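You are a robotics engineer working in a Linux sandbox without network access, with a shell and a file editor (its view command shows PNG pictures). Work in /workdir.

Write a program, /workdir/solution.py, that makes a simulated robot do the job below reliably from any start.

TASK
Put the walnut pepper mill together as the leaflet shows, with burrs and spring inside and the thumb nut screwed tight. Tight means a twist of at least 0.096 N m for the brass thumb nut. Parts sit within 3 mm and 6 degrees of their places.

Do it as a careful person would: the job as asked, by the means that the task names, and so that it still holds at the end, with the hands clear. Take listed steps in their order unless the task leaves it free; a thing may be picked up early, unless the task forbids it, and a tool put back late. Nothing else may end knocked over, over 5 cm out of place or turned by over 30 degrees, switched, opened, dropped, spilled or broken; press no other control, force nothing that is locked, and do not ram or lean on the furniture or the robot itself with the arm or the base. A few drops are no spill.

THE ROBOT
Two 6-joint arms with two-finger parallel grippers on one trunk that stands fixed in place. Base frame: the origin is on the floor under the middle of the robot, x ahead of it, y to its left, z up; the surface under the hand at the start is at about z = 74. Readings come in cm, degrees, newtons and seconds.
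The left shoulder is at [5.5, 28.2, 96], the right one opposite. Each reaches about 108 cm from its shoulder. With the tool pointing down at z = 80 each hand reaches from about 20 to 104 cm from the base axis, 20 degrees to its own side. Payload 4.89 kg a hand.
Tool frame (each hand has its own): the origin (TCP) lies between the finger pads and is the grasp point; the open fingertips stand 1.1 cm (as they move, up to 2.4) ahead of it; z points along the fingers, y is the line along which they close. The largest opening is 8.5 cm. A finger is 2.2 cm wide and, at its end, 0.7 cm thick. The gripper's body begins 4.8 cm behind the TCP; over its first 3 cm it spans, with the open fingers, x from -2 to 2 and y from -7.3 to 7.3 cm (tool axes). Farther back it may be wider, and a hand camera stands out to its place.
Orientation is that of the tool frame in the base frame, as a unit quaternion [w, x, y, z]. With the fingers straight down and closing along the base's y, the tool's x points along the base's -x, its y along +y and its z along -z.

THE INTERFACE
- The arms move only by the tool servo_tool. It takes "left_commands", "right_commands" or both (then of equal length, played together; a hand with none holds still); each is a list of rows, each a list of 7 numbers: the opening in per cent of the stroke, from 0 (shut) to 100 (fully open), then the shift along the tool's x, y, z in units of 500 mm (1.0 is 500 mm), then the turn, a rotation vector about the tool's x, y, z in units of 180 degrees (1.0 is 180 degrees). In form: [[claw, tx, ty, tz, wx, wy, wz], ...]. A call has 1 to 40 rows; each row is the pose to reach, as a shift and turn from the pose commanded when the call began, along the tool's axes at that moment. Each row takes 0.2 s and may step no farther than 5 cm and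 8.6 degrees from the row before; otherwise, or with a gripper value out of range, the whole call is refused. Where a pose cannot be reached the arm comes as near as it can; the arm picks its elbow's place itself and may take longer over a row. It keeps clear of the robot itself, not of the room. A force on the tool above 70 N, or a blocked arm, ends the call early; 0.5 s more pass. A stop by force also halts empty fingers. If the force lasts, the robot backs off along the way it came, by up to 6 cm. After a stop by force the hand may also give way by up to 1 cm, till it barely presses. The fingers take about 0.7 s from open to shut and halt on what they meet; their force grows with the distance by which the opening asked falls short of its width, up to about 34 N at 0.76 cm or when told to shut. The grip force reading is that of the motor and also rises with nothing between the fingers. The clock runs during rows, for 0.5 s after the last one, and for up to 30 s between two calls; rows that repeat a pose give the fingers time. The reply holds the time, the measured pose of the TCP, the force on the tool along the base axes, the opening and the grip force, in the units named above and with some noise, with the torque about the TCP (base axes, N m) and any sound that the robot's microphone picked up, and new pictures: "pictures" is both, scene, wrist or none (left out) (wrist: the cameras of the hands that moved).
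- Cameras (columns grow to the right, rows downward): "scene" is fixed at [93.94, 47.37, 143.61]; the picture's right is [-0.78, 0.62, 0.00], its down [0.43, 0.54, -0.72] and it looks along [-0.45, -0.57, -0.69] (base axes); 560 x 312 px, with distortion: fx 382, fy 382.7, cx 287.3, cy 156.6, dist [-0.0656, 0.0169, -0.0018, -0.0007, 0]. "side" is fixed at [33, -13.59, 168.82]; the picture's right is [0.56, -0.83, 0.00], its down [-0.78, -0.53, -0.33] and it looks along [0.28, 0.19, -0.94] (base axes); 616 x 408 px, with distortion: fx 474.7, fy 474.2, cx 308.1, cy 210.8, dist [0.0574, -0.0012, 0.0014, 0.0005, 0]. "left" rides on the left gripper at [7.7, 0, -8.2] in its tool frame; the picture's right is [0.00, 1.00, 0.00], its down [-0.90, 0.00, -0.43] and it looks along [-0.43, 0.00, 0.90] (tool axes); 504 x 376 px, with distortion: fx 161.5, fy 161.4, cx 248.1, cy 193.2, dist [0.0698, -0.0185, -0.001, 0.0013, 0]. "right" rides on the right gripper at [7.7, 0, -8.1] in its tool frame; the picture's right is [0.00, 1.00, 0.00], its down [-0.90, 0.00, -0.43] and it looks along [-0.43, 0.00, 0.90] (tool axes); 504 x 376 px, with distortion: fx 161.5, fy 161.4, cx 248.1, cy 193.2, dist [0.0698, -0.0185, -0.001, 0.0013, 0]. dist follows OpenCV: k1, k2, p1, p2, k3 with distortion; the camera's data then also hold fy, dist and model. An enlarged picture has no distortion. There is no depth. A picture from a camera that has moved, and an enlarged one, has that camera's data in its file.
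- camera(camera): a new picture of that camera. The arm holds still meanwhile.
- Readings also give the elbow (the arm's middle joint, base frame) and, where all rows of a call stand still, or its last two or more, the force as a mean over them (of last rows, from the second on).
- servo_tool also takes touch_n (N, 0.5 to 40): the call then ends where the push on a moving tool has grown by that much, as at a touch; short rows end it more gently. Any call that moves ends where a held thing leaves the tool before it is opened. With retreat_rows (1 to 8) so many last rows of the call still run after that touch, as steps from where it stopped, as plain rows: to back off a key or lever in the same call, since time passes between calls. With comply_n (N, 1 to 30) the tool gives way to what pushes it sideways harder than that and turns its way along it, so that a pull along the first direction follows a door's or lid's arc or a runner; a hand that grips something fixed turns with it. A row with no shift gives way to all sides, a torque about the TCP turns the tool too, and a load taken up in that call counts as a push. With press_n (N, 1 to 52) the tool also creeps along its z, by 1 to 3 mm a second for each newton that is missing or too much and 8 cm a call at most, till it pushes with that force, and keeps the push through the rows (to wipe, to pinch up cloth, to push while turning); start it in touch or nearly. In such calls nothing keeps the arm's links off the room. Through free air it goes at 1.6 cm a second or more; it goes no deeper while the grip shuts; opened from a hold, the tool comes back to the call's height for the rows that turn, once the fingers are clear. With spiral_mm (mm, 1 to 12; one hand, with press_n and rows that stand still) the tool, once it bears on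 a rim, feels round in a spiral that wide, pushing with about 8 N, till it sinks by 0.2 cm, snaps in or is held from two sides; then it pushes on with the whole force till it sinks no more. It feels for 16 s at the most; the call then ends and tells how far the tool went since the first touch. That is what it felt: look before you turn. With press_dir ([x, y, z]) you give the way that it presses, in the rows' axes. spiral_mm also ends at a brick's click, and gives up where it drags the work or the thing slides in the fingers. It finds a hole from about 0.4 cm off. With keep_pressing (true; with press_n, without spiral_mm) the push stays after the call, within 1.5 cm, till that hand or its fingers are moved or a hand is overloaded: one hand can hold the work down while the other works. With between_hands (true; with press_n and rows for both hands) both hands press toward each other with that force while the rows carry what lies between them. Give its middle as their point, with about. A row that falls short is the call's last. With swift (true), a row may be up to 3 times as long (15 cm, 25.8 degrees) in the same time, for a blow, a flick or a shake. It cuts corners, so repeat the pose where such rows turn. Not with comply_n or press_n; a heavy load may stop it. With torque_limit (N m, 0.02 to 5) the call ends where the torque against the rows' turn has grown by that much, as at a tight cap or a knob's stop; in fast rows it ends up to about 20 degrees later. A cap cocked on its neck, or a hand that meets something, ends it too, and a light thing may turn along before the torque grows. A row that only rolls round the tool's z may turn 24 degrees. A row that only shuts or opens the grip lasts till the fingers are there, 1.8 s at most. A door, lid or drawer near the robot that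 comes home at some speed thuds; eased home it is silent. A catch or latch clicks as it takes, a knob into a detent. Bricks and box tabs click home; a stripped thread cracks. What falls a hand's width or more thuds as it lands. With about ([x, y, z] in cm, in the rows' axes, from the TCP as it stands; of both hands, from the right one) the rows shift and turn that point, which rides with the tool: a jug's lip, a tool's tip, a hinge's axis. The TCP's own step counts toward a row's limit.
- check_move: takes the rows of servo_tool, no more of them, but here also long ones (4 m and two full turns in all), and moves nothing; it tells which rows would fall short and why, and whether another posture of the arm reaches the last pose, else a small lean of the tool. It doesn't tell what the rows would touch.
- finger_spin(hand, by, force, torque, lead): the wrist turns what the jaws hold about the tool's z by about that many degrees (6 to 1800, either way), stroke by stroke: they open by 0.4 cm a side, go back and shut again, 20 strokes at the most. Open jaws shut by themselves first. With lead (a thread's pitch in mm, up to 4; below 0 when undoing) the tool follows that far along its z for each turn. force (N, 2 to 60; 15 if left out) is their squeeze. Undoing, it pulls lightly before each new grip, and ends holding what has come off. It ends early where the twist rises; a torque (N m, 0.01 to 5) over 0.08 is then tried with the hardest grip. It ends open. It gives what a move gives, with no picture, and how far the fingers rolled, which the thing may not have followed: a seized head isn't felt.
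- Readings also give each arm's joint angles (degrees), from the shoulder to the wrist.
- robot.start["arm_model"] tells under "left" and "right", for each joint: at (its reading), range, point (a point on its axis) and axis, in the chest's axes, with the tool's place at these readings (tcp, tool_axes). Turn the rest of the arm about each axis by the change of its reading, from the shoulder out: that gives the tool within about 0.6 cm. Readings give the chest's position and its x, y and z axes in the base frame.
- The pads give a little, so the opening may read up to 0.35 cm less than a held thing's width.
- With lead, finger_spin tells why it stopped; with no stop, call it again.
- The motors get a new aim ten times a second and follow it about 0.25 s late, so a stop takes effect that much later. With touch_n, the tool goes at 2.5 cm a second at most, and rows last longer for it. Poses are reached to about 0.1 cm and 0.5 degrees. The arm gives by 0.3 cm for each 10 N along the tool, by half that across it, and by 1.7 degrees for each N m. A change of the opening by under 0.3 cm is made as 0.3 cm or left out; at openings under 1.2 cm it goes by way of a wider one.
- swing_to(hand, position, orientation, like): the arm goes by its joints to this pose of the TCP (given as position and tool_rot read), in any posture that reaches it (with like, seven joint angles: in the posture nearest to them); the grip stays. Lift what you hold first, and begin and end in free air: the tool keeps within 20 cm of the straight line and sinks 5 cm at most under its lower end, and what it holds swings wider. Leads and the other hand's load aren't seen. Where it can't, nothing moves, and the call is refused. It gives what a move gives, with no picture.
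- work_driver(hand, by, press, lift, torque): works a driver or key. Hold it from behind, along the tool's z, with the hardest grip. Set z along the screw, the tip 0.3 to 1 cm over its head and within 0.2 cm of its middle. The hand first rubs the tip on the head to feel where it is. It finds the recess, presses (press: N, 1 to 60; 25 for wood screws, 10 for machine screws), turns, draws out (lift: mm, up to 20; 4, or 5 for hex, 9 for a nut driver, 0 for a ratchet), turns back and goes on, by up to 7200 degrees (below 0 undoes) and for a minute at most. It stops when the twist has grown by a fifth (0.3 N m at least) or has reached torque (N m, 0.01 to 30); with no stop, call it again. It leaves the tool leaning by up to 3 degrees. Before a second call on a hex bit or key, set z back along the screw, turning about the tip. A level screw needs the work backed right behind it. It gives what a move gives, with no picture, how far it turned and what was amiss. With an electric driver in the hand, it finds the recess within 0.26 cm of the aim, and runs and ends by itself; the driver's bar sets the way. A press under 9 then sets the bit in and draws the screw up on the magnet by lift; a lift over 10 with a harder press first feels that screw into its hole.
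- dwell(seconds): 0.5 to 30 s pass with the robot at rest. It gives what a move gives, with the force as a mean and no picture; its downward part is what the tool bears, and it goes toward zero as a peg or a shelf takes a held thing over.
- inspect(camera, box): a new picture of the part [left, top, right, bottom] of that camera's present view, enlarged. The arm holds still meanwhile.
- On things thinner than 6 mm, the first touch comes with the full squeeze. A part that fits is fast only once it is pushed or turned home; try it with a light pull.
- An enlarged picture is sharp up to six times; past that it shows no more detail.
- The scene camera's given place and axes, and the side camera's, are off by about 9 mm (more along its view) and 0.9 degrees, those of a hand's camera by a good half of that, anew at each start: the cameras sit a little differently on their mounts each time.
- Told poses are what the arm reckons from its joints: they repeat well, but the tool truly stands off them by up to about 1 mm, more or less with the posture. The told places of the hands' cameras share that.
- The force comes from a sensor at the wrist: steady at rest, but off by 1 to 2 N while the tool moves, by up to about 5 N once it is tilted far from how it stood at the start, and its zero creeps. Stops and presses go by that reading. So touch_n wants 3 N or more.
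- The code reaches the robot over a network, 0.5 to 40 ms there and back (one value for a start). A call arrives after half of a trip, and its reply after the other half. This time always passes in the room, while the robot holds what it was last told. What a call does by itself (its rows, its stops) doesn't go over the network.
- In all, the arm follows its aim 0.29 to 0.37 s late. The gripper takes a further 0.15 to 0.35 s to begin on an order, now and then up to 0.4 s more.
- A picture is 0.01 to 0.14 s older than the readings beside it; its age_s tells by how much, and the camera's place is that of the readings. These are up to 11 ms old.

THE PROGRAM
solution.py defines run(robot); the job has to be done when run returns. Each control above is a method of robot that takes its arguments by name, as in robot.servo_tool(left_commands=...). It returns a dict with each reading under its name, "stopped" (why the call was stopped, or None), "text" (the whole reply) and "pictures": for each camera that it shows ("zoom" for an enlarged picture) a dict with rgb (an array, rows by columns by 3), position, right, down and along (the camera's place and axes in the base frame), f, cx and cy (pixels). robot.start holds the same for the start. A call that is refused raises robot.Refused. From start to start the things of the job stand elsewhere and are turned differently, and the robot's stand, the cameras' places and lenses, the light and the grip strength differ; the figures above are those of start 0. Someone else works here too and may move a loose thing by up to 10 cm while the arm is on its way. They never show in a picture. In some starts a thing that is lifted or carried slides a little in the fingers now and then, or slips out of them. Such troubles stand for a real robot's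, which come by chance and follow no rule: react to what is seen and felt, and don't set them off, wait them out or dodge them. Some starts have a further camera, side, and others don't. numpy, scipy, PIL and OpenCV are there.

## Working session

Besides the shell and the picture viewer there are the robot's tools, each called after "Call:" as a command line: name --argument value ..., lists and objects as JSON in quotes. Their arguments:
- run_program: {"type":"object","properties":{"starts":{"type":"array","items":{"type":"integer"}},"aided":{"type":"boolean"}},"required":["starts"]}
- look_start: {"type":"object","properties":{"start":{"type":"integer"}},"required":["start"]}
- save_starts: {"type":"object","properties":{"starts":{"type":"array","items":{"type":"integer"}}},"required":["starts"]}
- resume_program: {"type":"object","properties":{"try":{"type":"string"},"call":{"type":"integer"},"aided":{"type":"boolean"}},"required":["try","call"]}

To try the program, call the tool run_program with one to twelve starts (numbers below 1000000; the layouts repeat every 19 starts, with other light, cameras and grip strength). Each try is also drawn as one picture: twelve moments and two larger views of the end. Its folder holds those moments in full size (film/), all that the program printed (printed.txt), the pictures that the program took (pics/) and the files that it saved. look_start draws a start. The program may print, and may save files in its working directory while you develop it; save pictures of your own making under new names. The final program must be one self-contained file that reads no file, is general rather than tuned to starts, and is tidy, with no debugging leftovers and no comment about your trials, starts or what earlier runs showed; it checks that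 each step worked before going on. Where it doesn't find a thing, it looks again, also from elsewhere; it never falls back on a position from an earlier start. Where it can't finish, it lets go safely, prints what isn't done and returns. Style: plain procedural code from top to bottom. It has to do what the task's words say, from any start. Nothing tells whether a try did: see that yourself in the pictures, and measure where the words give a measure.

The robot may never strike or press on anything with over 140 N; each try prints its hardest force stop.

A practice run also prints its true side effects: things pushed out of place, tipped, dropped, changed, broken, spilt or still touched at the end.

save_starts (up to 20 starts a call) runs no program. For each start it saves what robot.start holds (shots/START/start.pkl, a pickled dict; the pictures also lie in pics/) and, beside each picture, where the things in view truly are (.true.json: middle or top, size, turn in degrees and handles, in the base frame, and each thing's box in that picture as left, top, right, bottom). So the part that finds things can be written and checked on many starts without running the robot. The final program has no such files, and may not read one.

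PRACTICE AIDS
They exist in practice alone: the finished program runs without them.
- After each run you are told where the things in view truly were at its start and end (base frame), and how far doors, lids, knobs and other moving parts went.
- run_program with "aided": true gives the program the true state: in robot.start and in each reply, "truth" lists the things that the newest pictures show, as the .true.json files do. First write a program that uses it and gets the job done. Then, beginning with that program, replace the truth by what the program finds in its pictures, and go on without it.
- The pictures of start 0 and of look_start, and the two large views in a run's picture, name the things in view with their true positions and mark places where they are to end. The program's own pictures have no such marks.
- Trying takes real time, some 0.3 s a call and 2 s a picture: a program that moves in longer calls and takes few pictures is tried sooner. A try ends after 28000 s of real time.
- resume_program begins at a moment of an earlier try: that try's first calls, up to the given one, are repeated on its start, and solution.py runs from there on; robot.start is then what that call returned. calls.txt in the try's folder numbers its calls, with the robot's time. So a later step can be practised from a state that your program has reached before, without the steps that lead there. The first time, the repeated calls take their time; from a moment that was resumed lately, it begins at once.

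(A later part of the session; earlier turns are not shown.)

Call:
run_program --starts '[212,213,214,215,216,217,218,219,220,221,222,223]' --aided true

```text
start 212: the program ran to its end; ended at 1195 s after 441 calls; force stops 0; side effects: none; picture: runs/036_start212/film.png
truly, at the start (base frame, cm): mill foot middle [61.7, -18.6, 82.6], turned -38.0 degrees; white cone burr middle [60.6, -5.9, 76.0], turned 178.0 degrees; grey ring burr middle [50.6, -13.4, 75.6], turned -123.0 degrees; steel spring middle [76.8, -19.6, 76.4], turned -38.0 degrees; walnut barrel middle [73.6, 13.9, 79.6], turned -13.0 degrees; brass bearing disc middle [71.0, -17.8, 75.7], turned 133.0 degrees; walnut mill head middle [76.8, -9.1, 76.4], turned 102.0 degrees; brass crank middle [54.9, -6.6, 76.3], turned 93.0 degrees; brass thumb nut middle [50.5, -3.0, 74.9], turned 4.0 degrees; grey plastic board middle [65.8, -12.0, 74.6], turned -90.0 degrees
truly, at the end (base frame, cm): mill foot middle [61.6, -18.7, 82.6], turned -43.0 degrees; white cone burr middle [61.6, -18.7, 77.4], turned 137.0 degrees; grey ring burr middle [61.6, -18.8, 77.5], turned -98.0 degrees; steel spring middle [61.6, -18.7, 79.4], turned -153.0 degrees; walnut barrel middle [61.6, -18.7, 81.0], turned 120.0 degrees; brass bearing disc middle [61.6, -18.7, 85.3], turned 179.0 degrees; walnut mill head middle [61.7, -18.7, 87.0], turned 89.0 degrees; brass crank middle [63.4, -20.3, 89.3], turned -42.0 degrees; brass thumb nut middle [61.6, -18.7, 90.1], turned 37.0 degrees; herb rub tin middle [38.8, 51.5, 75.2], turned -79.0 degrees; brown gift box right inner wall middle [39.5, 60.8, 74.1], turned to -0.0 degrees (shut 90.0, open 0.0); brown gift box right wall top middle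 [39.5, 63.8, 74.1], turned to -0.0 degrees (shut 90.0, open 0.0); brown gift box right back ear middle [47.2, 67.8, 74.1], turned to 0.0 degrees (shut 90.0, open 0.0); brown gift box right outer wall middle [39.5, 66.9, 74.1], turned to -0.0 degrees (shut 90.0, open 0.0); brown gift box right lid wing middle [55.2, 68.8, 74.1], turned to 0.0 degrees (shut 90.0, open 0.0); brown gift box back wall middle [47.4, 78.0, 74.1], turned to -0.0 degrees (shut 90.0, open 0.0)
truly, parts that move: brown gift box right inner wall turns from 90 (shut) to 0 (open) degrees: -0 at the start, -0 to -0 on the way, -0 at the end; brown gift box right wall top turns from 90 (shut) to 0 (open) degrees: -0 at the start, -0 to -0 on the way, -0 at the end; brown gift box right back ear turns from 90 (shut) to 0 (open) degrees: 0 at the start, 0 to 0 on the way, 0 at the end; brown gift box right outer wall turns from 90 (shut) to 0 (open) degrees: -0 at the start, -0 to -0 on the way, -0 at the end; brown gift box right lid wing turns from 90 (shut) to 0 (open) degrees: 0 at the start, 0 to 0 on the way, 0 at the end; brown gift box back wall turns from 90 (shut) to 0 (open) degrees: -0 at the start, -0 to -0 on the way, -0 at the end
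467 #220 the crank has slipped out of the fingers
645 #285 the nut has slipped out of the fingers
746 #315 the nut is not where it was seen
1166 #428 the nut stands a twist of 0.21 N m
1195 #441 the mill is put together

start 213: the program ran to its end; ended at 880 s after 379 calls; force stops 0; side effects: none; picture: runs/036_start213/film.png
truly, at the start (base frame, cm): mill foot middle [61.3, 1.3, 82.6], turned -90.0 degrees; white cone burr middle [55.6, -1.1, 76.0], turned 1.0 degrees; grey ring burr middle [53.7, 3.4, 76.1], turned 138.0 degrees; steel spring middle [77.2, -16.1, 76.4], turned 28.0 degrees; walnut barrel middle [66.0, 25.7, 79.6], turned 151.0 degrees; brass bearing disc middle [74.6, 5.1, 75.7], turned -112.0 degrees; walnut mill head middle [64.8, -16.3, 76.4], turned 177.0 degrees; brass crank middle [49.7, -8.9, 75.9], turned -125.0 degrees; brass thumb nut middle [55.8, -16.3, 76.1], turned 65.0 degrees; grey plastic board middle [64.8, 1.3, 74.6], turned -90.0 degrees
truly, at the end (base frame, cm): mill foot middle [61.4, 1.4, 82.6], turned -89.0 degrees; white cone burr middle [61.3, 1.4, 77.4], turned 2.0 degrees; grey ring burr middle [61.3, 1.4, 77.5], turned -68.0 degrees; steel spring middle [61.3, 1.3, 79.4], turned -141.0 degrees; walnut barrel middle [61.3, 1.3, 81.0], turned 125.0 degrees; brass bearing disc middle [61.4, 1.3, 85.3], turned -126.0 degrees; walnut mill head middle [61.4, 1.3, 87.0], turned 180.0 degrees; brass crank middle [61.3, 3.7, 89.3], turned 89.0 degrees; brass thumb nut middle [61.4, 1.4, 90.1], turned 68.0 degrees; herb rub tin middle [38.8, 61.5, 75.2], turned -79.0 degrees; brown gift box right inner wall middle [39.5, 70.8, 74.1], turned to -0.0 degrees (shut 90.0, open 0.0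); brown gift box right wall top middle [39.5, 73.8, 74.1], turned to -0.0 degrees (shut 90.0, open 0.0); brown gift box right outer wall middle [39.5, 76.9, 74.1], turned to -0.0 degrees (shut 90.0, open 0.0); brown gift box right back ear middle [47.3, 77.8, 74.1], turned to 0.0 degrees (shut 90.0, open 0.0)
truly, parts that move: brown gift box right inner wall turns from 90 (shut) to 0 (open) degrees: -0 at the start, -0 to -0 on the way, -0 at the end; brown gift box right wall top turns from 90 (shut) to 0 (open) degrees: -0 at the start, -0 to -0 on the way, -0 at the end; brown gift box right outer wall turns from 90 (shut) to 0 (open) degrees: -0 at the start, -0 to -0 on the way, -0 at the end; brown gift box right back ear turns from 90 (shut) to 0 (open) degrees: 0 at the start, 0 to 0 on the way, 0 at the end
850 #366 the nut stands a twist of 0.20 N m
880 #379 the mill is put together

start 214: the program ran to its end; ended at 1859 s after 635 calls; force stops 0; side effects: none; picture: runs/036_start214/film.png
truly, at the start (base frame, cm): mill foot middle [73.9, 13.2, 82.6], turned 138.0 degrees; white cone burr middle [59.0, -7.0, 76.0], turned -144.0 degrees; grey ring burr middle [50.1, -11.1, 74.9], turned -14.0 degrees; steel spring middle [73.3, -4.9, 76.4], turned 161.0 degrees; walnut barrel middle [65.8, 22.8, 79.6], turned 13.0 degrees; brass bearing disc middle [72.9, -28.0, 75.7], turned 5.0 degrees; walnut mill head middle [64.9, -21.7, 76.4], turned -101.0 degrees; brass crank middle [50.1, 7.5, 75.9], turned -163.0 degrees; brass thumb nut middle [48.2, -16.2, 74.9], turned -82.0 degrees; grey plastic board middle [65.8, -3.8, 74.6], turned -90.0 degrees
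truly, at the end (base frame, cm): mill foot middle [62.7, 2.1, 82.6], turned -87.0 degrees; white cone burr middle [62.7, 2.1, 77.4], turned 3.0 degrees; grey ring burr middle [62.8, 2.1, 77.5], turned 50.0 degrees; steel spring middle [62.8, 2.1, 79.4], turned 159.0 degrees; walnut barrel middle [62.7, 2.1, 81.0], turned 0.0 degrees; brass bearing disc middle [62.7, 2.1, 85.3], turned 45.0 degrees; walnut mill head middle [62.7, 2.1, 87.0], turned -89.0 degrees; brass crank middle [62.2, 4.4, 89.3], turned 102.0 degrees; brass thumb nut middle [62.7, 2.1, 90.1], turned 15.0 degrees; herb rub tin middle [38.8, 61.5, 75.2], turned -79.0 degrees; brown gift box right inner wall middle [39.5, 70.8, 74.1], turned to -0.0 degrees (shut 90.0, open 0.0); brown gift box right wall top middle [39.5, 73.8, 74.1], turned to -0.0 degrees (shut 90.0, open 0.0); brown gift box right outer wall middle [39.5, 76.9, 74.1], turned to -0.0 degrees (shut 90.0, open 0.0); brown gift box right back ear middle [47.3, 77.8, 74.1], turned to 0.0 degrees (shut 90.0, open 0.0)
truly, parts that move: brown gift box right inner wall turns from 90 (shut) to 0 (open) degrees: -0 at the start, -0 to -0 on the way, -0 at the end; brown gift box right wall top turns from 90 (shut) to 0 (open) degrees: -0 at the start, -0 to -0 on the way, -0 at the end; brown gift box right outer wall turns from 90 (shut) to 0 (open) degrees: -0 at the start, -0 to -0 on the way, -0 at the end; brown gift box right back ear turns from 90 (shut) to 0 (open) degrees: 0 at the start, 0 to 0 on the way, 0 at the end
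178 #61 the cone is not where it was seen
355 #130 the ring can't be brought down to its seat with this grip
363 #134 the ring has slipped out of the fingers
528 #180 the ring has not been found
1016 #389 the crank has slipped out of the fingers
1118 #418 the fingers met something on their way to the crank
1217 #444 the fingers met something on their way to the crank
1828 #622 the nut stands a twist of 0.20 N m
1859 #635 the mill is put together

start 215: the program ran to its end; ended at 1458 s after 704 calls; force stops 0; side effects: none; picture: runs/036_start215/film.png
truly, at the start (base frame, cm): mill foot middle [62.1, 18.9, 82.6], turned 75.0 degrees; white cone burr middle [50.3, -6.4, 74.8], turned -31.0 degrees; grey ring burr middle [52.4, 7.5, 76.1], turned 154.0 degrees; steel spring middle [77.4, 11.1, 76.4], turned -96.0 degrees; walnut barrel middle [76.1, 26.0, 79.6], turned 65.0 degrees; brass bearing disc middle [74.2, 5.2, 75.7], turned -85.0 degrees; walnut mill head middle [76.8, -5.4, 76.4], turned 149.0 degrees; brass crank middle [53.5, -15.9, 76.3], turned 31.0 degrees; brass thumb nut middle [53.5, -20.9, 76.1], turned 150.0 degrees; grey plastic board middle [65.8, 3.0, 74.6], turned -90.0 degrees; pepper mill leaflet middle [92.4, 5.7, 87.3], turned -90.0 degrees
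truly, at the end (base frame, cm): mill foot middle [62.1, 18.9, 82.6], turned 75.0 degrees; white cone burr middle [62.1, 18.8, 77.4], turned -16.0 degrees; grey ring burr middle [62.1, 18.8, 77.5], turned 172.0 degrees; steel spring middle [62.1, 18.8, 79.4], turned -9.0 degrees; walnut barrel middle [62.1, 18.8, 81.0], turned 50.0 degrees; brass bearing disc middle [62.1, 18.8, 85.3], turned -82.0 degrees; walnut mill head middle [62.1, 18.8, 87.0], turned 162.0 degrees; brass crank middle [59.8, 19.5, 89.3], turned 164.0 degrees; brass thumb nut middle [62.1, 18.9, 90.1], turned -107.0 degrees; herb rub tin middle [38.8, 66.5, 75.2], turned -79.0 degrees; brown gift box right inner wall middle [39.5, 75.8, 74.1], turned to -0.0 degrees (shut 90.0, open 0.0)
truly, parts that move: brown gift box right inner wall turns from 90 (shut) to 0 (open) degrees: -0 at the start, -0 to -0 on the way, -0 at the end
219 #93 the spring is not where it was seen
628 #276 the nut has slipped out of the fingers
1234 #535 the nut stands a twist of 0.12 N m
1430 #691 the nut stands a twist of 0.14 N m
1458 #704 the mill is put together

start 216: the program ran to its end; ended at 983 s after 463 calls; force stops 0; side effects: none; picture: runs/036_start216/film.png
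truly, at the start (base frame, cm): mill foot middle [76.2, 4.6, 82.6], turned 22.0 degrees; white cone burr middle [49.8, -13.1, 74.8], turned -70.0 degrees; grey ring burr middle [58.7, -8.6, 76.1], turned -114.0 degrees; steel spring middle [78.2, -10.8, 76.4], turned 86.0 degrees; walnut barrel middle [59.8, 10.9, 79.6], turned 165.0 degrees; brass bearing disc middle [76.7, -28.6, 75.7], turned -76.0 degrees; walnut mill head middle [71.0, -5.7, 76.4], turned -170.0 degrees; brass crank middle [57.3, -21.7, 76.3], turned 0.0 degrees; brass thumb nut middle [50.1, -0.9, 74.9], turned -71.0 degrees; grey plastic board middle [65.8, -12.0, 74.6], turned -90.0 degrees; pepper mill leaflet middle [91.4, -14.2, 87.3], turned -90.0 degrees
truly, at the end (base frame, cm): mill foot middle [76.5, 4.6, 82.6], turned 25.0 degrees; white cone burr middle [76.5, 4.6, 77.4], turned -155.0 degrees; grey ring burr middle [76.4, 4.6, 77.5], turned 93.0 degrees; steel spring middle [76.5, 4.6, 79.4], turned -164.0 degrees; walnut barrel middle [76.5, 4.6, 81.0], turned 177.0 degrees; brass bearing disc middle [76.5, 4.6, 85.3], turned -167.0 degrees; walnut mill head middle [76.4, 4.7, 87.0], turned -174.0 degrees; brass crank middle [77.4, 2.4, 89.3], turned -67.0 degrees; brass thumb nut middle [76.5, 4.6, 90.1], turned 88.0 degrees; herb rub tin middle [38.8, 51.5, 75.2], turned -79.0 degrees; brown gift box right inner wall middle [39.5, 60.8, 74.1], turned to -0.0 degrees (shut 90.0, open 0.0); brown gift box right wall top middle [39.5, 63.8, 74.1], turned to -0.0 degrees (shut 90.0, open 0.0); brown gift box right back ear middle [47.3, 67.8, 74.1], turned to 0.0 degrees (shut 90.0, open 0.0); brown gift box right outer wall middle [39.5, 66.9, 74.1], turned to -0.0 degrees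 (shut 90.0, open 0.0); brown gift box right lid wing middle [55.2, 68.8, 74.1], turned to 0.0 degrees (shut 90.0, open 0.0); brown gift box right front ear middle [31.7, 67.8, 74.1], turned to -0.0 degrees (shut 90.0, open 0.0)
truly, parts that move: brown gift box right inner wall turns from 90 (shut) to 0 (open) degrees: -0 at the start, -0 to -0 on the way, -0 at the end; brown gift box right wall top turns from 90 (shut) to 0 (open) degrees: -0 at the start, -0 to -0 on the way, -0 at the end; brown gift box right back ear turns from 90 (shut) to 0 (open) degrees: 0 at the start, 0 to 0 on the way, 0 at the end; brown gift box right outer wall turns from 90 (shut) to 0 (open) degrees: -0 at the start, -0 to -0 on the way, -0 at the end; brown gift box right lid wing turns from 90 (shut) to 0 (open) degrees: 0 at the start, 0 to 0 on the way, 0 at the end; brown gift box right front ear turns from 90 (shut) to 0 (open) degrees: -0 at the start, -0 to -0 on the way, -0 at the end
950 #450 the nut stands a twist of 0.17 N m
983 #463 the mill is put together

start 217: the program ran to its end; ended at 1510 s after 545 calls; force stops 0; side effects: none; picture: runs/036_start217/film.png
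truly, at the start (base frame, cm): mill foot middle [57.7, -2.4, 82.6], turned 165.0 degrees; white cone burr middle [48.9, 10.2, 76.0], turned 178.0 degrees; grey ring burr middle [49.4, 1.1, 76.1], turned 149.0 degrees; steel spring middle [69.5, -5.6, 76.4], turned 84.0 degrees; walnut barrel middle [57.9, 23.5, 79.6], turned 128.0 degrees; brass bearing disc middle [65.3, 10.6, 75.7], turned 68.0 degrees; walnut mill head middle [62.2, -21.0, 76.4], turned 57.0 degrees; brass crank middle [45.6, -11.9, 76.0], turned 155.0 degrees; brass thumb nut middle [44.2, 5.0, 74.9], turned 77.0 degrees; grey plastic board middle [60.8, 3.0, 74.6], turned -90.0 degrees
truly, at the end (base frame, cm): mill foot middle [57.8, -2.4, 82.6], turned 165.0 degrees; white cone burr middle [57.8, -2.4, 77.4], turned 164.0 degrees; grey ring burr middle [57.8, -2.4, 77.5], turned 44.0 degrees; steel spring middle [57.8, -2.4, 79.4], turned 158.0 degrees; walnut barrel middle [57.8, -2.4, 81.0], turned 82.0 degrees; brass bearing disc middle [57.8, -2.3, 85.3], turned 39.0 degrees; walnut mill head middle [57.8, -2.3, 87.0], turned 80.0 degrees; brass crank middle [57.0, -4.7, 89.3], turned -108.0 degrees; brass thumb nut middle [57.8, -2.4, 90.1], turned 22.0 degrees; herb rub tin middle [33.8, 66.5, 75.2], turned -79.0 degrees; brown gift box right inner wall middle [34.5, 75.8, 74.1], turned to -0.0 degrees (shut 90.0, open 0.0)
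truly, parts that move: brown gift box right inner wall turns from 90 (shut) to 0 (open) degrees: -0 at the start, -0 to -0 on the way, -0 at the end
50 #28 the cone lies where no hand can get at it
168 #52 the cone is not where it was seen
516 #190 the barrel has slipped out of the fingers
815 #315 the crank has slipped out of the fingers
942 #352 the crank has slipped out of the fingers
1478 #532 the nut stands a twist of 0.19 N m
1510 #545 the mill is put together

start 218: the program ran to its end; ended at 1288 s after 510 calls; force stops 0; side effects: none; picture: runs/036_start218/film.png
truly, at the start (base frame, cm): mill foot middle [66.1, -15.3, 82.6], turned -157.0 degrees; white cone burr middle [58.2, 12.8, 76.0], turned 68.0 degrees; grey ring burr middle [64.3, 14.0, 76.1], turned -90.0 degrees; steel spring middle [80.9, -20.0, 76.4], turned -21.0 degrees; walnut barrel middle [73.3, 22.8, 79.6], turned -17.0 degrees; brass bearing disc middle [78.8, -0.5, 75.7], turned -140.0 degrees; walnut mill head middle [80.9, -14.3, 76.4], turned -96.0 degrees; brass crank middle [55.7, -24.6, 76.0], turned 11.0 degrees; brass thumb nut middle [57.2, -8.9, 76.1], turned -122.0 degrees; grey plastic board middle [70.8, -2.0, 74.6], turned -90.0 degrees
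truly, at the end (base frame, cm): mill foot middle [66.2, -15.4, 82.6], turned -157.0 degrees; white cone burr middle [66.2, -15.4, 77.4], turned 112.0 degrees; grey ring burr middle [66.2, -15.4, 77.5], turned 7.0 degrees; steel spring middle [66.2, -15.3, 79.4], turned 22.0 degrees; walnut barrel middle [66.1, -15.5, 81.0], turned -160.0 degrees; brass bearing disc middle [66.2, -15.4, 85.3], turned -151.0 degrees; walnut mill head middle [66.2, -15.4, 87.0], turned -89.0 degrees; brass crank middle [68.4, -14.5, 89.3], turned 20.0 degrees; brass thumb nut middle [66.2, -15.4, 90.1], turned 156.0 degrees; herb rub tin middle [43.8, 61.5, 75.2], turned -79.0 degrees; brown gift box right inner wall middle [44.5, 70.8, 74.1], turned to -0.0 degrees (shut 90.0, open 0.0); brown gift box right wall top middle [44.5, 73.8, 74.1], turned to -0.0 degrees (shut 90.0, open 0.0); brown gift box right outer wall middle [44.5, 76.9, 74.1], turned to -0.0 degrees (shut 90.0, open 0.0); brown gift box right back ear middle [52.3, 77.8, 74.1], turned to 0.0 degrees (shut 90.0, open 0.0)
truly, parts that move: brown gift box right inner wall turns from 90 (shut) to 0 (open) degrees: -0 at the start, -0 to -0 on the way, -0 at the end; brown gift box right wall top turns from 90 (shut) to 0 (open) degrees: -0 at the start, -0 to -0 on the way, -0 at the end; brown gift box right outer wall turns from 90 (shut) to 0 (open) degrees: -0 at the start, -0 to -0 on the way, -0 at the end; brown gift box right back ear turns from 90 (shut) to 0 (open) degrees: 0 at the start, 0 to 0 on the way, 0 at the end
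176 #68 the cone is not on its seat
279 #116 the spring is not where it was seen
439 #179 the barrel has slipped out of the fingers
819 #345 the crank has slipped out of the fingers
1259 #497 the nut stands a twist of 0.23 N m
1288 #510 the mill is put together

start 219: the program ran to its end; ended at 1058 s after 439 calls; force stops 0; side effects: none; picture: runs/036_start219/film.png
truly, at the start (base frame, cm): mill foot middle [56.8, -29.7, 82.6], turned -94.0 degrees; white cone burr middle [53.0, -4.8, 76.0], turned 108.0 degrees; grey ring burr middle [44.4, 5.3, 74.9], turned 30.0 degrees; steel spring middle [65.6, -2.1, 76.4], turned -2.0 degrees; walnut barrel middle [59.1, 25.8, 79.6], turned 130.0 degrees; brass bearing disc middle [70.6, -29.2, 75.7], turned -90.0 degrees; walnut mill head middle [64.6, -9.6, 76.4], turned -38.0 degrees; brass crank middle [46.6, -26.0, 76.3], turned -177.0 degrees; brass thumb nut middle [55.2, -20.8, 76.1], turned 119.0 degrees; grey plastic board middle [60.8, -2.0, 74.6], turned -90.0 degrees; pepper mill leaflet middle [87.4, 1.7, 87.3], turned -90.0 degrees
truly, at the end (base frame, cm): mill foot middle [58.1, 4.0, 82.6], turned -94.0 degrees; white cone burr middle [58.1, 4.0, 77.4], turned -5.0 degrees; grey ring burr middle [58.0, 4.0, 77.5], turned 179.0 degrees; steel spring middle [58.1, 4.0, 79.4], turned -44.0 degrees; walnut barrel middle [58.1, 3.9, 81.0], turned 105.0 degrees; brass bearing disc middle [58.1, 3.9, 85.3], turned -59.0 degrees; walnut mill head middle [58.1, 3.9, 87.0], turned -39.0 degrees; brass crank middle [55.7, 4.0, 89.3], turned 179.0 degrees; brass thumb nut middle [58.1, 4.0, 90.1], turned 171.0 degrees; herb rub tin middle [33.8, 61.5, 75.2], turned -79.0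 degrees; brown gift box right inner wall middle [34.5, 70.8, 74.1], turned to -0.0 degrees (shut 90.0, open 0.0); brown gift box right wall top middle [34.5, 73.8, 74.1], turned to -0.0 degrees (shut 90.0, open 0.0); brown gift box right back ear middle [42.2, 77.8, 74.1], turned to 0.0 degrees (shut 90.0, open 0.0)
truly, parts that move: brown gift box right inner wall turns from 90 (shut) to 0 (open) degrees: -0 at the start, -0 to -0 on the way, -0 at the end; brown gift box right wall top turns from 90 (shut) to 0 (open) degrees: -0 at the start, -0 to -0 on the way, -0 at the end; brown gift box right back ear turns from 90 (shut) to 0 (open) degrees: 0 at the start, 0 to 0 on the way, 0 at the end
586 #277 the nut has slipped out of the fingers
1027 #426 the nut stands a twist of 0.22 N m
1058 #439 the mill is put together

start 220: the program ran to its end; ended at 1052 s after 402 calls; force stops 0; side effects: none; picture: runs/036_start220/film.png
truly, at the start (base frame, cm): mill foot middle [84.1, 18.8, 82.6], turned -72.0 degrees; white cone burr middle [60.3, -6.9, 74.9], turned -79.0 degrees; grey ring burr middle [60.2, 7.1, 75.5], turned -56.0 degrees; steel spring middle [89.6, -10.2, 76.4], turned 11.0 degrees; walnut barrel middle [73.5, 27.5, 79.6], turned 123.0 degrees; brass bearing disc middle [78.4, 3.7, 75.7], turned 24.0 degrees; walnut mill head middle [81.5, -17.9, 76.4], turned -56.0 degrees; brass crank middle [65.1, -21.2, 76.3], turned -175.0 degrees; brass thumb nut middle [66.6, 0.7, 76.1], turned 119.0 degrees; grey plastic board middle [75.8, 3.0, 74.6], turned -90.0 degrees; herb rub tin middle [48.8, 66.5, 75.2], turned -79.0 degrees
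truly, at the end (base frame, cm): mill foot middle [69.1, -9.0, 82.6], turned 99.0 degrees; white cone burr middle [69.1, -9.0, 77.4], turned -171.0 degrees; grey ring burr middle [69.1, -9.0, 77.5], turned 75.0 degrees; steel spring middle [69.1, -9.0, 79.4], turned 120.0 degrees; walnut barrel middle [69.1, -9.1, 81.0], turned 86.0 degrees; brass bearing disc middle [69.1, -9.1, 85.3], turned 17.0 degrees; walnut mill head middle [69.1, -9.1, 87.0], turned -50.0 degrees; brass crank middle [71.5, -8.8, 89.3], turned 6.0 degrees; brass thumb nut middle [69.1, -9.0, 90.1], turned 80.0 degrees; herb rub tin middle [48.8, 66.5, 75.2], turned -79.0 degrees; brown gift box right inner wall middle [49.5, 75.8, 74.1], turned to -0.0 degrees (shut 90.0, open 0.0)
truly, parts that move: brown gift box right inner wall turns from 90 (shut) to 0 (open) degrees: -0 at the start, -0 to -0 on the way, -0 at the end
288 #104 the ring is not where it was seen
1021 #389 the nut stands a twist of 0.20 N m
1052 #402 the mill is put together

start 221: the program ran to its end; ended at 1215 s after 461 calls; force stops 0; side effects: none; picture: runs/036_start221/film.png
truly, at the start (base frame, cm): mill foot middle [57.5, -8.6, 82.6], turned -90.0 degrees; white cone burr middle [47.4, -28.9, 76.0], turned 136.0 degrees; grey ring burr middle [44.7, -3.3, 75.5], turned 88.0 degrees; steel spring middle [71.2, -3.7, 76.4], turned 162.0 degrees; walnut barrel middle [58.7, 14.3, 79.6], turned 51.0 degrees; brass bearing disc middle [66.1, -11.5, 75.7], turned 61.0 degrees; walnut mill head middle [66.7, -36.2, 76.4], turned -144.0 degrees; brass crank middle [50.3, -11.4, 76.3], turned -57.0 degrees; brass thumb nut middle [47.2, 1.4, 76.1], turned -165.0 degrees; grey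 plastic board middle [61.0, -8.6, 74.6], turned -90.0 degrees; pepper mill leaflet middle [87.5, -5.2, 87.3], turned -91.0 degrees
truly, at the end (base frame, cm): mill foot middle [57.8, -8.8, 82.6], turned -88.0 degrees; white cone burr middle [57.9, -8.9, 77.4], turned -88.0 degrees; grey ring burr middle [57.8, -8.9, 77.5], turned 13.0 degrees; steel spring middle [57.9, -8.9, 79.4], turned 77.0 degrees; walnut barrel middle [57.8, -8.8, 81.0], turned 38.0 degrees; brass bearing disc middle [57.8, -8.9, 85.3], turned 45.0 degrees; walnut mill head middle [57.8, -8.9, 87.0], turned -119.0 degrees; brass crank middle [58.0, -11.2, 89.3], turned -88.0 degrees; brass thumb nut middle [57.8, -8.8, 90.1], turned 166.0 degrees; herb rub tin middle [33.8, 56.5, 75.2], turned -79.0 degrees; brown gift box right inner wall middle [34.5, 65.8, 74.1], turned to -0.0 degrees (shut 90.0, open 0.0); brown gift box right lid wing middle [50.2, 73.8, 74.1], turned to 0.0 degrees (shut 90.0, open 0.0)
truly, parts that move: brown gift box right inner wall turns from 90 (shut) to 0 (open) degrees: -0 at the start, -0 to -0 on the way, -0 at the end; brown gift box right wall top turns from 90 (shut) to 0 (open) degrees: -0 at the start, -0 to -0 on the way, -0 at the end; brown gift box right back ear turns from 90 (shut) to 0 (open) degrees: 0 at the start, 0 to 0 on the way, 0 at the end; brown gift box right lid wing turns from 90 (shut) to 0 (open) degrees: 0 at the start, 0 to 0 on the way, 0 at the end; brown gift box right outer wall turns from 90 (shut) to 0 (open) degrees: -0 at the start, -0 to -0 on the way, -0 at the end
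1186 #448 the nut stands a twist of 0.18 N m
1215 #461 the mill is put together

start 222: the program ran to its end; ended at 1435 s after 617 calls; force stops 0; side effects: none; picture: runs/036_start222/film.png
truly, at the start (base frame, cm): mill foot middle [83.2, 11.7, 82.6], turned 102.0 degrees; white cone burr middle [65.8, 12.4, 76.0], turned 35.0 degrees; grey ring burr middle [59.6, 10.3, 74.9], turned -33.0 degrees; steel spring middle [74.3, 6.3, 76.4], turned -49.0 degrees; walnut barrel middle [66.9, 20.8, 79.6], turned -176.0 degrees; brass bearing disc middle [85.5, -7.2, 75.7], turned 108.0 degrees; walnut mill head middle [75.1, -10.6, 76.4], turned 174.0 degrees; brass crank middle [63.9, 1.0, 76.3], turned -153.0 degrees; brass thumb nut middle [59.2, -8.4, 74.9], turned 23.0 degrees; herb rub tin middle [48.8, 61.5, 75.2], turned -79.0 degrees; grey plastic board middle [75.8, -2.0, 74.6], turned -90.0 degrees
truly, at the end (base frame, cm): mill foot middle [67.0, -6.0, 82.6], turned -83.0 degrees; white cone burr middle [67.1, -6.0, 77.4], turned 10.0 degrees; grey ring burr middle [67.1, -5.9, 77.5], turned 10.0 degrees; steel spring middle [67.1, -6.0, 79.4], turned -46.0 degrees; walnut barrel middle [67.0, -5.9, 81.0], turned 41.0 degrees; brass bearing disc middle [67.1, -6.0, 85.3], turned -172.0 degrees; walnut mill head middle [67.1, -6.0, 87.0], turned 179.0 degrees; brass crank middle [69.4, -5.7, 89.3], turned 5.0 degrees; brass thumb nut middle [67.0, -6.0, 90.1], turned 58.0 degrees; herb rub tin middle [48.8, 61.5, 75.2], turned -79.0 degrees; brown gift box right inner wall middle [49.5, 70.8, 74.1], turned to -0.0 degrees (shut 90.0, open 0.0); brown gift box right wall top middle [49.5, 73.8, 74.1], turned to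 -0.0 degrees (shut 90.0, open 0.0); brown gift box right outer wall middle [49.5, 76.9, 74.1], turned to -0.0 degrees (shut 90.0, open 0.0); brown gift box right front ear middle [41.7, 77.8, 74.1], turned to -0.0 degrees (shut 90.0, open 0.0)
truly, parts that move: brown gift box right inner wall turns from 90 (shut) to 0 (open) degrees: -0 at the start, -0 to -0 on the way, -0 at the end; brown gift box right wall top turns from 90 (shut) to 0 (open) degrees: -0 at the start, -0 to -0 on the way, -0 at the end; brown gift box right outer wall turns from 90 (shut) to 0 (open) degrees: -0 at the start, -0 to -0 on the way, -0 at the end; brown gift box right front ear turns from 90 (shut) to 0 (open) degrees: -0 at the start, -0 to -0 on the way, -0 at the end
234 #88 the ring is not where it was seen
352 #125 the ring has slipped out of the fingers
571 #220 the barrel has slipped out of the fingers
1404 #604 the nut stands a twist of 0.18 N m
1435 #617 the mill is put together

start 223: the program ran to its end; ended at 950 s after 457 calls; force stops 0; side effects: none; picture: runs/036_start223/film.png
truly, at the start (base frame, cm): mill foot middle [67.3, 3.0, 82.6], turned -90.0 degrees; white cone burr middle [53.6, 4.7, 74.8], turned -14.0 degrees; grey ring burr middle [58.4, 15.0, 76.1], turned -164.0 degrees; steel spring middle [79.4, 6.9, 76.4], turned 69.0 degrees; walnut barrel middle [79.1, 28.9, 79.6], turned 49.0 degrees; brass bearing disc middle [82.1, -1.4, 75.7], turned -158.0 degrees; walnut mill head middle [79.1, -16.6, 76.4], turned 56.0 degrees; brass crank middle [56.7, -10.5, 76.3], turned 27.0 degrees; brass thumb nut middle [65.7, -12.4, 76.1], turned -113.0 degrees; grey plastic board middle [70.8, 3.0, 74.6], turned -90.0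 degrees
truly, at the end (base frame, cm): mill foot middle [67.3, 2.7, 82.6], turned -92.0 degrees; white cone burr middle [67.3, 2.7, 77.4], turned 176.0 degrees; grey ring burr middle [67.3, 2.7, 77.5], turned -106.0 degrees; steel spring middle [67.3, 2.6, 79.4], turned 10.0 degrees; walnut barrel middle [67.3, 2.7, 81.0], turned 31.0 degrees; brass bearing disc middle [67.3, 2.7, 85.3], turned -130.0 degrees; walnut mill head middle [67.4, 2.7, 87.0], turned 85.0 degrees; brass crank middle [64.9, 2.8, 89.3], turned 178.0 degrees; brass thumb nut middle [67.3, 2.7, 90.1], turned -84.0 degrees; herb rub tin middle [43.8, 66.5, 75.2], turned -79.0 degrees; brown gift box right inner wall middle [44.5, 75.8, 74.1], turned to -0.0 degrees (shut 90.0, open 0.0)
truly, parts that move: brown gift box right inner wall turns from 90 (shut) to 0 (open) degrees: -0 at the start, -0 to -0 on the way, -0 at the end
919 #444 the nut stands a twist of 0.14 N m
950 #457 the mill is put together
```

```bash
cd /workdir/dev; cat lg.sh; ./lg.sh 036_start214 1000 1560 | cut -c1-230 | grep -v "view " | tail -150
```

```text
#!/bin/bash
# lg.sh RUN T0 T1 : compact log between robot times
awk -v a=$2 -v b=$3 '$1>=a && $1<=b' /workdir/runs/$1*/log.txt | grep -v " view \|dwell" | sed "s/servo_tool/st/; s/; the command.*//; s/ {}//; s/{'touch_n': \([0-9.]*\)}/t\1/; s/ T \[[^]]*\]//; s/(.* hand): the force on the tool changed by as much as was asked/TOUCH/" | cut -c1-${4:-150}
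1022.4 == find_on_shaft ['left', 'crank'] -> None
1029.3 #396 st left 8 [ 63.14  12.12 107.16] F [0.5, 0.7, -0.1] w 8.53 j7 15.8  
1029.3 guesses mill 36 [62.7  2.2 82.6] t1; mill 36 [62.7  2.2 82.6] t1; mill 36 [62.7  2.2 82.6] t1; mill 36 [62.7  2.2 82.6] t1; mill 36 [62.7  2.2 
1062.7 #403 st left 11 [ 45.95  46.04 105.1 ] F [1.0, 0.1, -0.1] w 8.53 j7 -25.4  
1066.0 #404 st right 9 [ 63.23 -19.91 107.15] F [-0.3, 0.3, 0.1] w 8.53 j7 8.3  
1066.0 guesses crank 9 [43.6 -5.9 74.6] t164; nut 6 [ 48.1 -16.3  75. ] t166; nut 6 [ 48.1 -16.2  75. ] t166;
1066.0 checkpoint crank 410
1066.0 == stands_well [] -> True
1101.1 #411 st right 17 [43.42 -4.62 94.41] F [-0.4, 0.7, -0.6] w 3.4 j7 94.1  
1102.1 #412 st right 2 t10 [43.44 -4.62 94.17] F [-0.8, 0.5, -0.8] w 3.4 j7 94.1  
1102.1    rest crank [168] 0.64 [43.46 -3.23 75.16] z [ 0.03 -0.18 -0.98] yaw -89.3
1106.4 #414 st right 2 [42.9  -4.76 94.18] F [-0.4, 1.2, -0.4] w 3.4 j7 109.2  
1112.9 #415 st right 16 t10 [42.92 -4.81 79.83] F [-1.3, 0.6, -0.2] w 3.4 j7 109.0  
1112.9    rest crank [168, 169] 0.63 [43.47 -3.19 74.83] z [ 0.07 -0.28 -0.96] yaw -89.6
1116.5 #417 st right 3 [42.87 -4.65 78.7 ] F [-1.1, 1.0, 0.1] w 3.4 j7 109.9  
1118.3 #418 st right 6 t6 [42.96 -4.71 76.54] F [-0.8, 1.2, 0.5] w 3.4 j7 109.8 stopped in row 6 TOUCH
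1118.3 PRINT the fingers met something on their way to the crank
1121.5 #419 st right 13 [42.94 -4.7  94.24] F [-1.6, 0.7, -0.4] w 3.4 j7 109.8  
1122.3 #420 st right 1 [42.92 -4.7  94.32] F [-0.7, 0.8, -1.1] w 3.4 j7 109.8  
1126.5 #421 st right 18 [ 46.01 -45.98 105.19] F [-0.9, 1.0, 0.2] w 3.4 j7 -25.4  
1129.3 #422 st left 11 [ 63.28  12.16 107.2 ] F [0.0, 0.2, -0.1] w 8.53 j7 15.7  
1129.3 guesses mill 35 [62.7  2.2 82.6] t1; mill 36 [62.7  2.2 82.6] t1; mill 35 [62.7  2.2 82.6] t1; mill 36 [62.7  2.2 82.6] t1; mill 35 [62.8  2.2 
1162.8 #429 st left 11 [ 45.93  46.05 105.12] F [0.6, 0.3, -0.3] w 8.53 j7 -25.4  
1165.2 #430 st right 9 [ 63.3  -19.81 107.23] F [0.3, -0.2, 0.3] w 8.53 j7 8.5  
1165.2 guesses crank 9 [43.6 -5.9 74.6] t164; nut 5 [ 48.1 -16.3  75. ] t165;
1165.2 checkpoint crank 436
1165.2 == stands_well [] -> True
1199.9 #437 st right 17 [43.62 -4.6  94.46] F [-0.7, 0.6, -1.3] w 3.4 j7 93.0  
1200.9 #438 st right 2 t10 [43.61 -4.6  94.23] F [-0.7, 0.2, -0.7] w 3.4 j7 92.9  
1200.9    rest crank [182] 0.63 [43.45 -3.26 75.17] z [ 0.04 -0.18 -0.98] yaw -89.4
1205.1 #440 st right 2 [43.15 -4.75 94.21] F [-0.9, 1.4, -1.1] w 3.4 j7 106.8  
1211.6 #441 st right 16 t10 [43.12 -4.82 79.86] F [-1.5, 0.4, -0.7] w 3.4 j7 106.5  
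1211.6    rest crank [182, 183] 0.67 [43.49 -3.22 74.89] z [ 0.03 -0.26 -0.97] yaw -89.6
1215.0 #443 st right 3 [43.2  -4.68 78.61] F [-0.8, 0.6, -0.6] w 3.4 j7 108.2  
1217.0 #444 st right 7 t6 [43.36 -4.75 76.43] F [-0.3, 1.3, 0.3] w 3.4 j7 108.0 stopped in row 7 TOUCH
1217.0 PRINT the fingers met something on their way to the crank
1220.2 #445 st right 13 [43.31 -4.75 94.24] F [-0.8, 0.2, -1.6] w 3.4 j7 107.9  
1221.0 #446 st right 1 [43.32 -4.75 94.34] F [-1.1, 0.7, -1.4] w 3.4 j7 107.9  
1225.2 #447 st right 18 [ 45.9 -46.  105.2] F [0.0, 0.8, -0.8] w 3.4 j7 -25.2  
1228.0 #448 st left 11 [ 63.26  12.16 107.24] F [0.1, 0.8, 0.0] w 8.53 j7 15.7  
1228.0 guesses mill 35 [62.7  2.2 82.6] t1; mill 36 [62.8  2.2 82.6] t1; mill 35 [62.7  2.2 82.6] t1; mill 35 [62.8  2.2 82.6] t1; mill 35 [62.7  2.2 
1261.5 #455 st left 11 [ 45.92  46.05 105.1 ] F [0.7, 0.2, 0.3] w 8.53 j7 -25.4  
1264.0 #456 st right 9 [ 63.3  -19.82 107.21] F [-0.1, -0.3, -0.9] w 8.53 j7 8.9  
1264.0 guesses crank 9 [43.6 -5.8 74.6] t164; crank 9 [43.6 -5.8 74.6] t164; nut 7 [ 48.2 -16.2  75. ] t165;
1264.0 checkpoint crank 462
1264.0 == stands_well [] -> True
1298.7 #463 st right 17 [43.56 -4.52 94.44] F [0.0, 0.3, -1.1] w 3.4 j7 94.4  
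1299.7 #464 st right 2 t10 [43.59 -4.56 94.21] F [-0.8, 0.4, -0.3] w 3.4 j7 94.2  
1299.7    rest crank [196] 0.66 [43.48 -3.23 75.13] z [ 0.01 -0.21 -0.98] yaw -88.7
1303.5 #466 st right 1 [43.5  -4.74 94.2 ] F [-1.4, 1.0, -1.1] w 3.4 j7 98.9  
1310.0 #467 st right 16 t10 [43.49 -4.7  79.86] F [-0.5, 0.3, -1.2] w 3.4 j7 98.9  
1310.0    rest crank [196, 197] 0.64 [43.46 -3.17 74.8 ] z [ 0.03 -0.29 -0.96] yaw -89.4
1313.3 #469 st right 3 [43.36 -4.57 78.78] F [-0.9, 0.9, 0.0] w 3.4 j7 101.5  
1315.5 #470 st right 7 t6 [43.42 -4.58 76.43] F [-1.2, 1.0, 0.4] w 3.4 j7 101.5 stopped in row 7 TOUCH
1317.0 #471 st right 3 [43.41 -4.59 76.48] F [-0.7, 0.9, 0.9] w 1.77 j7 101.4  
1318.6 #472 st right 5 [43.39 -4.6  78.9 ] F [-0.2, 0.6, -1.6] w 1.77 j7 101.4  
1318.6    fit ['crank'] [198] 0.67 [ 0.   -0.    1.82] z [-0.9   0.05  0.42] yaw 176.1
1318.6    fit ['crank'] [198] 0.61 [-0.73 -0.    2.78] z [-0.77  0.05  0.64] yaw 175.9
1323.2 #474 st right 11 [43.43 -4.59 94.34] F [-0.6, 0.4, -1.9] w 1.77 j7 101.4  
1328.6 #475 st right 24 [ 59.57 -13.57  94.41] F [-1.0, 0.8, -0.6] w 1.77 j7 33.8  
1335.8 #476 st right 17 t10 [ 59.56 -13.61  78.53] F [-1.4, 1.2, 0.4] w 1.77 j7 33.9  
1339.1 #477 st right 17 t3.5 [ 59.58 -13.63  77.48] F [-0.5, 1.9, 0.4] w 1.77 j7 33.8 stopped in row 14 TOUCH
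1340.7 #478 st right 3 [ 59.58 -13.63  77.48] F [-0.9, 1.7, -0.4] w 3.03 j7 33.8  
1343.9 #479 st right 13 [ 59.6  -13.61  94.44] F [-0.9, 2.2, -0.6] w 3.03 j7 33.8  
1346.9 #480 st right 12 [ 46.   -45.84 105.27] F [-0.8, 0.4, -0.3] w 3.03 j7 -25.1  
1349.7 #481 st left 11 [ 63.22  12.13 107.22] F [0.5, 0.8, 0.4] w 8.53 j7 15.7  
1349.7 guesses mill 34 [62.7  2.2 82.6] t1; mill 34 [62.7  2.2 82.6] t1; mill 33 [62.7  2.2 82.6] t1; mill 34 [62.7  2.2 82.6] t1; mill 34 [62.7  2.2 
1383.2 #488 st left 11 [ 45.88  45.98 105.1 ] F [0.3, 0.6, -0.1] w 8.53 j7 -25.4  
1385.6 #489 st right 9 [ 63.36 -19.75 107.23] F [-1.4, 0.0, 0.1] w 8.53 j7 8.9  
1385.6 guesses crank 17 [ 58.4 -13.3  76.3] t0; nut 6 [ 60.4 -14.2  76.2] t0; nut 5 [ 48.1 -16.2  75. ] t165; nut 5 [ 60.1 -14.   76.2] t147;
1385.6 == shift ['crank'] -> None
1385.6 checkpoint crank 495
1385.6 == stands_well [] -> True
1418.3 #496 st right 7 [ 60.93 -13.88  94.48] F [-0.3, 0.1, -0.5] w 3.43 j7 -8.6  
1418.3    rest crank [211] 0.72 [ 60.62 -14.06  75.21] z [-0.  0.  1.] yaw 161.3
1422.5 #498 st right 1 [ 60.96 -13.88  94.45] F [-0.1, 0.0, -0.6] w 3.43 j7 -8.6  
1428.7 #499 st right 15 t10 [ 60.92 -13.82  81.26] F [0.0, 0.4, 0.0] w 3.43 j7 -8.6  
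1428.7    rest crank [211, 212] 0.67 [ 60.62 -14.07  75.23] z [-0.01  0.    1.  ] yaw 160.8
1431.6 #501 st right 3 [ 60.9  -13.84  80.26] F [-0.3, 1.4, -0.2] w 3.43 j7 -8.2  
1433.5 #502 st right 7 t6 [ 60.93 -13.82  77.8 ] F [-1.3, 0.8, 0.0] w 3.43 j7 -8.2  
1435.3 #503 st right 3 [ 60.93 -13.8   77.84] F [-1.4, 2.1, 1.0] w 1.8 j7 -8.2  
1436.9 #504 st right 5 [ 60.93 -13.83  80.26] F [-0.6, 0.7, -1.2] w 1.8 j7 -8.2  
1436.9    fit ['crank'] [213] 0.66 [-0.86 -0.01  2.53] z [ 0.46 -0.   -0.89] yaw 47.2
1436.9    fit ['crank'] [213] 0.66 [-0.85 -0.01  2.51] z [ 0.46  0.01 -0.89] yaw 47.5
1440.3 #506 st right 10 [ 60.94 -13.81  94.61] F [-0.2, 1.0, -1.4] w 1.8 j7 -8.2  
1442.9 #507 st right 10 [65.39 -7.33 94.64] F [-0.3, -0.3, -0.5] w 1.8 j7 42.4  
1445.2 #509 st right 4 [72.46  3.38 94.59] F [-0.5, 0.4, -0.6] w 1.8 j7 48.5  
1445.2    fit ['mill'] [214, 215] 0.48 [62.7   2.25 75.23] z [ 0. -0.  1.] yaw -167.0
1445.2    fit ['crank'] [216] 0.67 [-0.83 -0.01  2.48] z [ 0.45 -0.   -0.89] yaw 46.9
1445.2    fit ['crank'] [216] 0.68 [-0.83 -0.01  2.49] z [ 0.44 -0.01 -0.9 ] yaw 46.4
1445.2 == lowest_release ['right'] -> 13.05
1448.2 #512 st right 3 [62.92  1.98 94.64] F [0.1, 1.3, -0.8] w 1.8 j7 50.1  
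1450.2 #513 st right 3 [62.98  2.13 92.95] F [-0.7, 0.1, -0.4] w 1.8 j7 50.2  
1451.3 #514 st right 3 [63.    1.99 92.94] F [-0.8, 0.4, -1.2] w 1.8 j7 50.1  
1452.5 #515 st right 3 [62.93  2.09 92.9 ] F [0.6, 0.6, -1.0] w 1.8 j7 50.2  
1453.7 #516 st right 3 [62.95  2.01 92.91] F [-0.3, 0.8, -1.1] w 1.8 j7 50.1  
1458.5 #517 st right 21 t4 [62.98  2.01 90.97] F [-0.4, 0.4, -0.2] w 1.8 j7 50.1  
1458.5 == lower ['right', 13.22, 0.1] -> 13.21008480226942
1463.9 #518 st right 24 [62.98  2.02 90.93] F [0.3, 0.4, -0.9] w 1.8 j7 50.2  
1463.9 == lower ['right', np.float64(14.25), 0.5] -> 13.170084802269429
1465.1 #519 st right 3 t4 [62.98  2.02 90.92] F [0.1, 0.6, 2.0] w 1.8 j7 50.0  
1465.1 == lower ['right', np.float64(13.05), 0.1] -> 13.160084802269424
1465.1 == thread ['right'] -> True
1466.7 #520 st right 3 [62.98  2.03 90.84] F [0.7, 1.0, -0.2] w 2.99 j7 50.1  
1468.1 #521 st right 4 [62.95  2.02 94.48] F [-0.5, 0.7, -1.3] w 2.99 j7 50.1  
1469.8 #522 st right 3 [62.95  2.02 94.48] F [-0.9, 0.7, -1.2] w 1.5 j7 50.0  
1471.2 #523 st right 4 [73.25  4.56 94.51] F [-0.9, 0.7, -0.9] w 1.5 j7 49.4  
1472.9 #525 st right 5 [64.51 -8.57 94.5 ] F [0.2, 0.9, -1.1] w 1.5 j7 41.8  
1472.9    fit [] [217, 218] 0.63 [63.19  0.18 75.6 ] z [-0.04  0.15  0.99] yaw 101.8
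1472.9    fit [] [217, 218] 0.63 [63.18  0.18 75.6 ] z [-0.04  0.15  0.99] yaw 101.8
1472.9    fit ['mill'] [217, 218] 0.45 [62.69  2.18 75.11] z [0. 0. 1.] yaw 102.9
1472.9 == find_on_shaft ['right', 'crank'] -> 0.26976363030408024
1472.9 PRINT the crank is on
1472.9 checkpoint nut 526
1472.9 == stands_well [] -> True
1486.5 #527 st right 15 [ 47.19 -14.96  94.54] F [0.2, 1.1, -0.1] w 3.6 j7 83.1  
1487.5 #528 st right 2 t10 [ 47.17 -14.98  94.39] F [-0.2, 1.4, -0.1] w 3.6 j7 83.1  
1487.5    rest nut [219] 0.73 [ 47.88 -15.98  75.92] z [ 0.17 -0.19 -0.97] yaw 106.9
1490.6 #530 st right 1 [ 47.07 -14.91  94.4 ] F [-0.4, 1.3, -0.5] w 3.6 j7 76.0  
1497.1 #531 st right 16 t10 [ 47.03 -14.98  79.98] F [-0.8, 0.5, 0.1] w 3.6 j7 76.0  
1497.1    rest nut [219, 220] 0.68 [ 47.89 -16.    75.85] z [ 0.17 -0.19 -0.97] yaw 108.3
1499.4 #533 st right 3 [ 47.   -14.99  79.  ] F [-0.6, 0.7, 0.4] w 3.6 j7 76.7  
1501.4 #534 st right 7 t6 [ 46.97 -14.99  76.49] F [-0.6, 0.8, -0.4] w 3.6 j7 76.7  
1503.2 #535 st right 3 [ 46.95 -14.99  76.52] F [-0.4, 0.8, 0.6] w 2.01 j7 76.7  
1504.8 #536 st right 5 [ 46.94 -15.04  79.01] F [-0.6, 1.5, -0.7] w 2.01 j7 76.7  
1504.8    fit ['nut'] [221] 0.59 [-0.49 -0.01  1.42] z [0.5  0.01 0.86] yaw 33.0
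1504.8    fit ['nut'] [221] 0.68 [-0.62 -0.01  1.58] z [0.5  0.02 0.87] yaw 25.3
1508.6 #538 st right 11 [ 46.96 -15.01  94.89] F [-0.2, 0.9, -1.0] w 2.01 j7 76.7  
1513.8 #539 st right 22 [ 61.19 -13.74  94.88] F [-1.6, 0.8, -1.8] w 2.01 j7 60.9  
1520.9 #540 st right 18 t10 [ 61.18 -13.71  78.91] F [-0.8, 1.4, -1.7] w 2.01 j7 61.0  
1525.0 #541 st right 17 t3.5 [ 61.17 -13.72  77.44] F [-1.2, 0.8, -0.1] w 2.01 j7 61.0 stopped in row 17 TOUCH
1526.4 #542 st right 3 [ 61.17 -13.72  77.44] F [-1.2, 1.2, -0.2] w 3.16 j7 61.0  
1529.5 #543 st right 13 [ 61.16 -13.67  93.95] F [-1.2, 0.9, -1.8] w 3.16 j7 61.0  
1529.5 == shift ['nut'] -> None
1529.5 checkpoint nut 543
1529.5 == stands_well [] -> True
1531.7 #544 st right 1 [ 61.16 -13.69  94.49] F [-1.1, 0.9, -1.8] w 3.16 j7 61.0  
1536.7 #545 st right 22 [ 60.8  -11.55  94.5 ] F [0.2, 1.1, -0.4] w 3.57 j7 -28.2  
1538.7 #546 st right 7 [ 60.61 -10.85  94.46] F [0.6, 0.4, 0.4] w 3.57 j7 -71.4  
1538.7    rest nut [222] 0.57 [ 60.72 -12.81  76.11] z [-0.16  0.99  0.06] yaw 8.6
1540.6 #548 st right 1 [ 60.43 -10.82  94.45] F [-0.2, 0.4, 0.1] w 3.57 j7 -72.9  
1546.6 #549 st right 15 t10 [ 60.39 -10.86  81.37] F [-1.0, 0.7, 0.4] w 3.57 j7 -72.9  
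1546.6    rest nut [222, 223] 0.64 [ 60.71 -12.76  75.94] z [-0.17  0.98  0.07] yaw 9.0
1548.7 #551 st right 2 [ 60.4  -10.87  80.4 ] F [0.0, 0.8, -0.3] w 3.57 j7 -73.2  
1550.7 #552 st right 7 t6 [ 60.39 -10.85  77.87] F [0.3, 0.6, 0.5] w 3.57 j7 -73.2  
1552.5 #553 st right 3 [ 60.39 -10.84  77.88] F [-0.3, 0.7, 0.5] w 2.01 j7 -73.7  
1554.1 #554 st right 5 [ 60.35 -10.88  80.37] F [-0.4, 0.3, 0.1] w 2.01 j7 -73.7  
1554.1    fit ['nut'] [224] 0.55 [1.27 0.01 2.35] z [-0.91 -0.   -0.42] yaw -86.5
1554.1    fit ['nut'] [224] 0.61 [ 1.14 -0.    2.54] z [-0.91 -0.   -0.41] yaw -89.5
1557.3 #556 st right 10 [ 60.41 -10.83  95.35] F [0.3, 1.0, -0.6] w 2.01 j7 -73.2  
```

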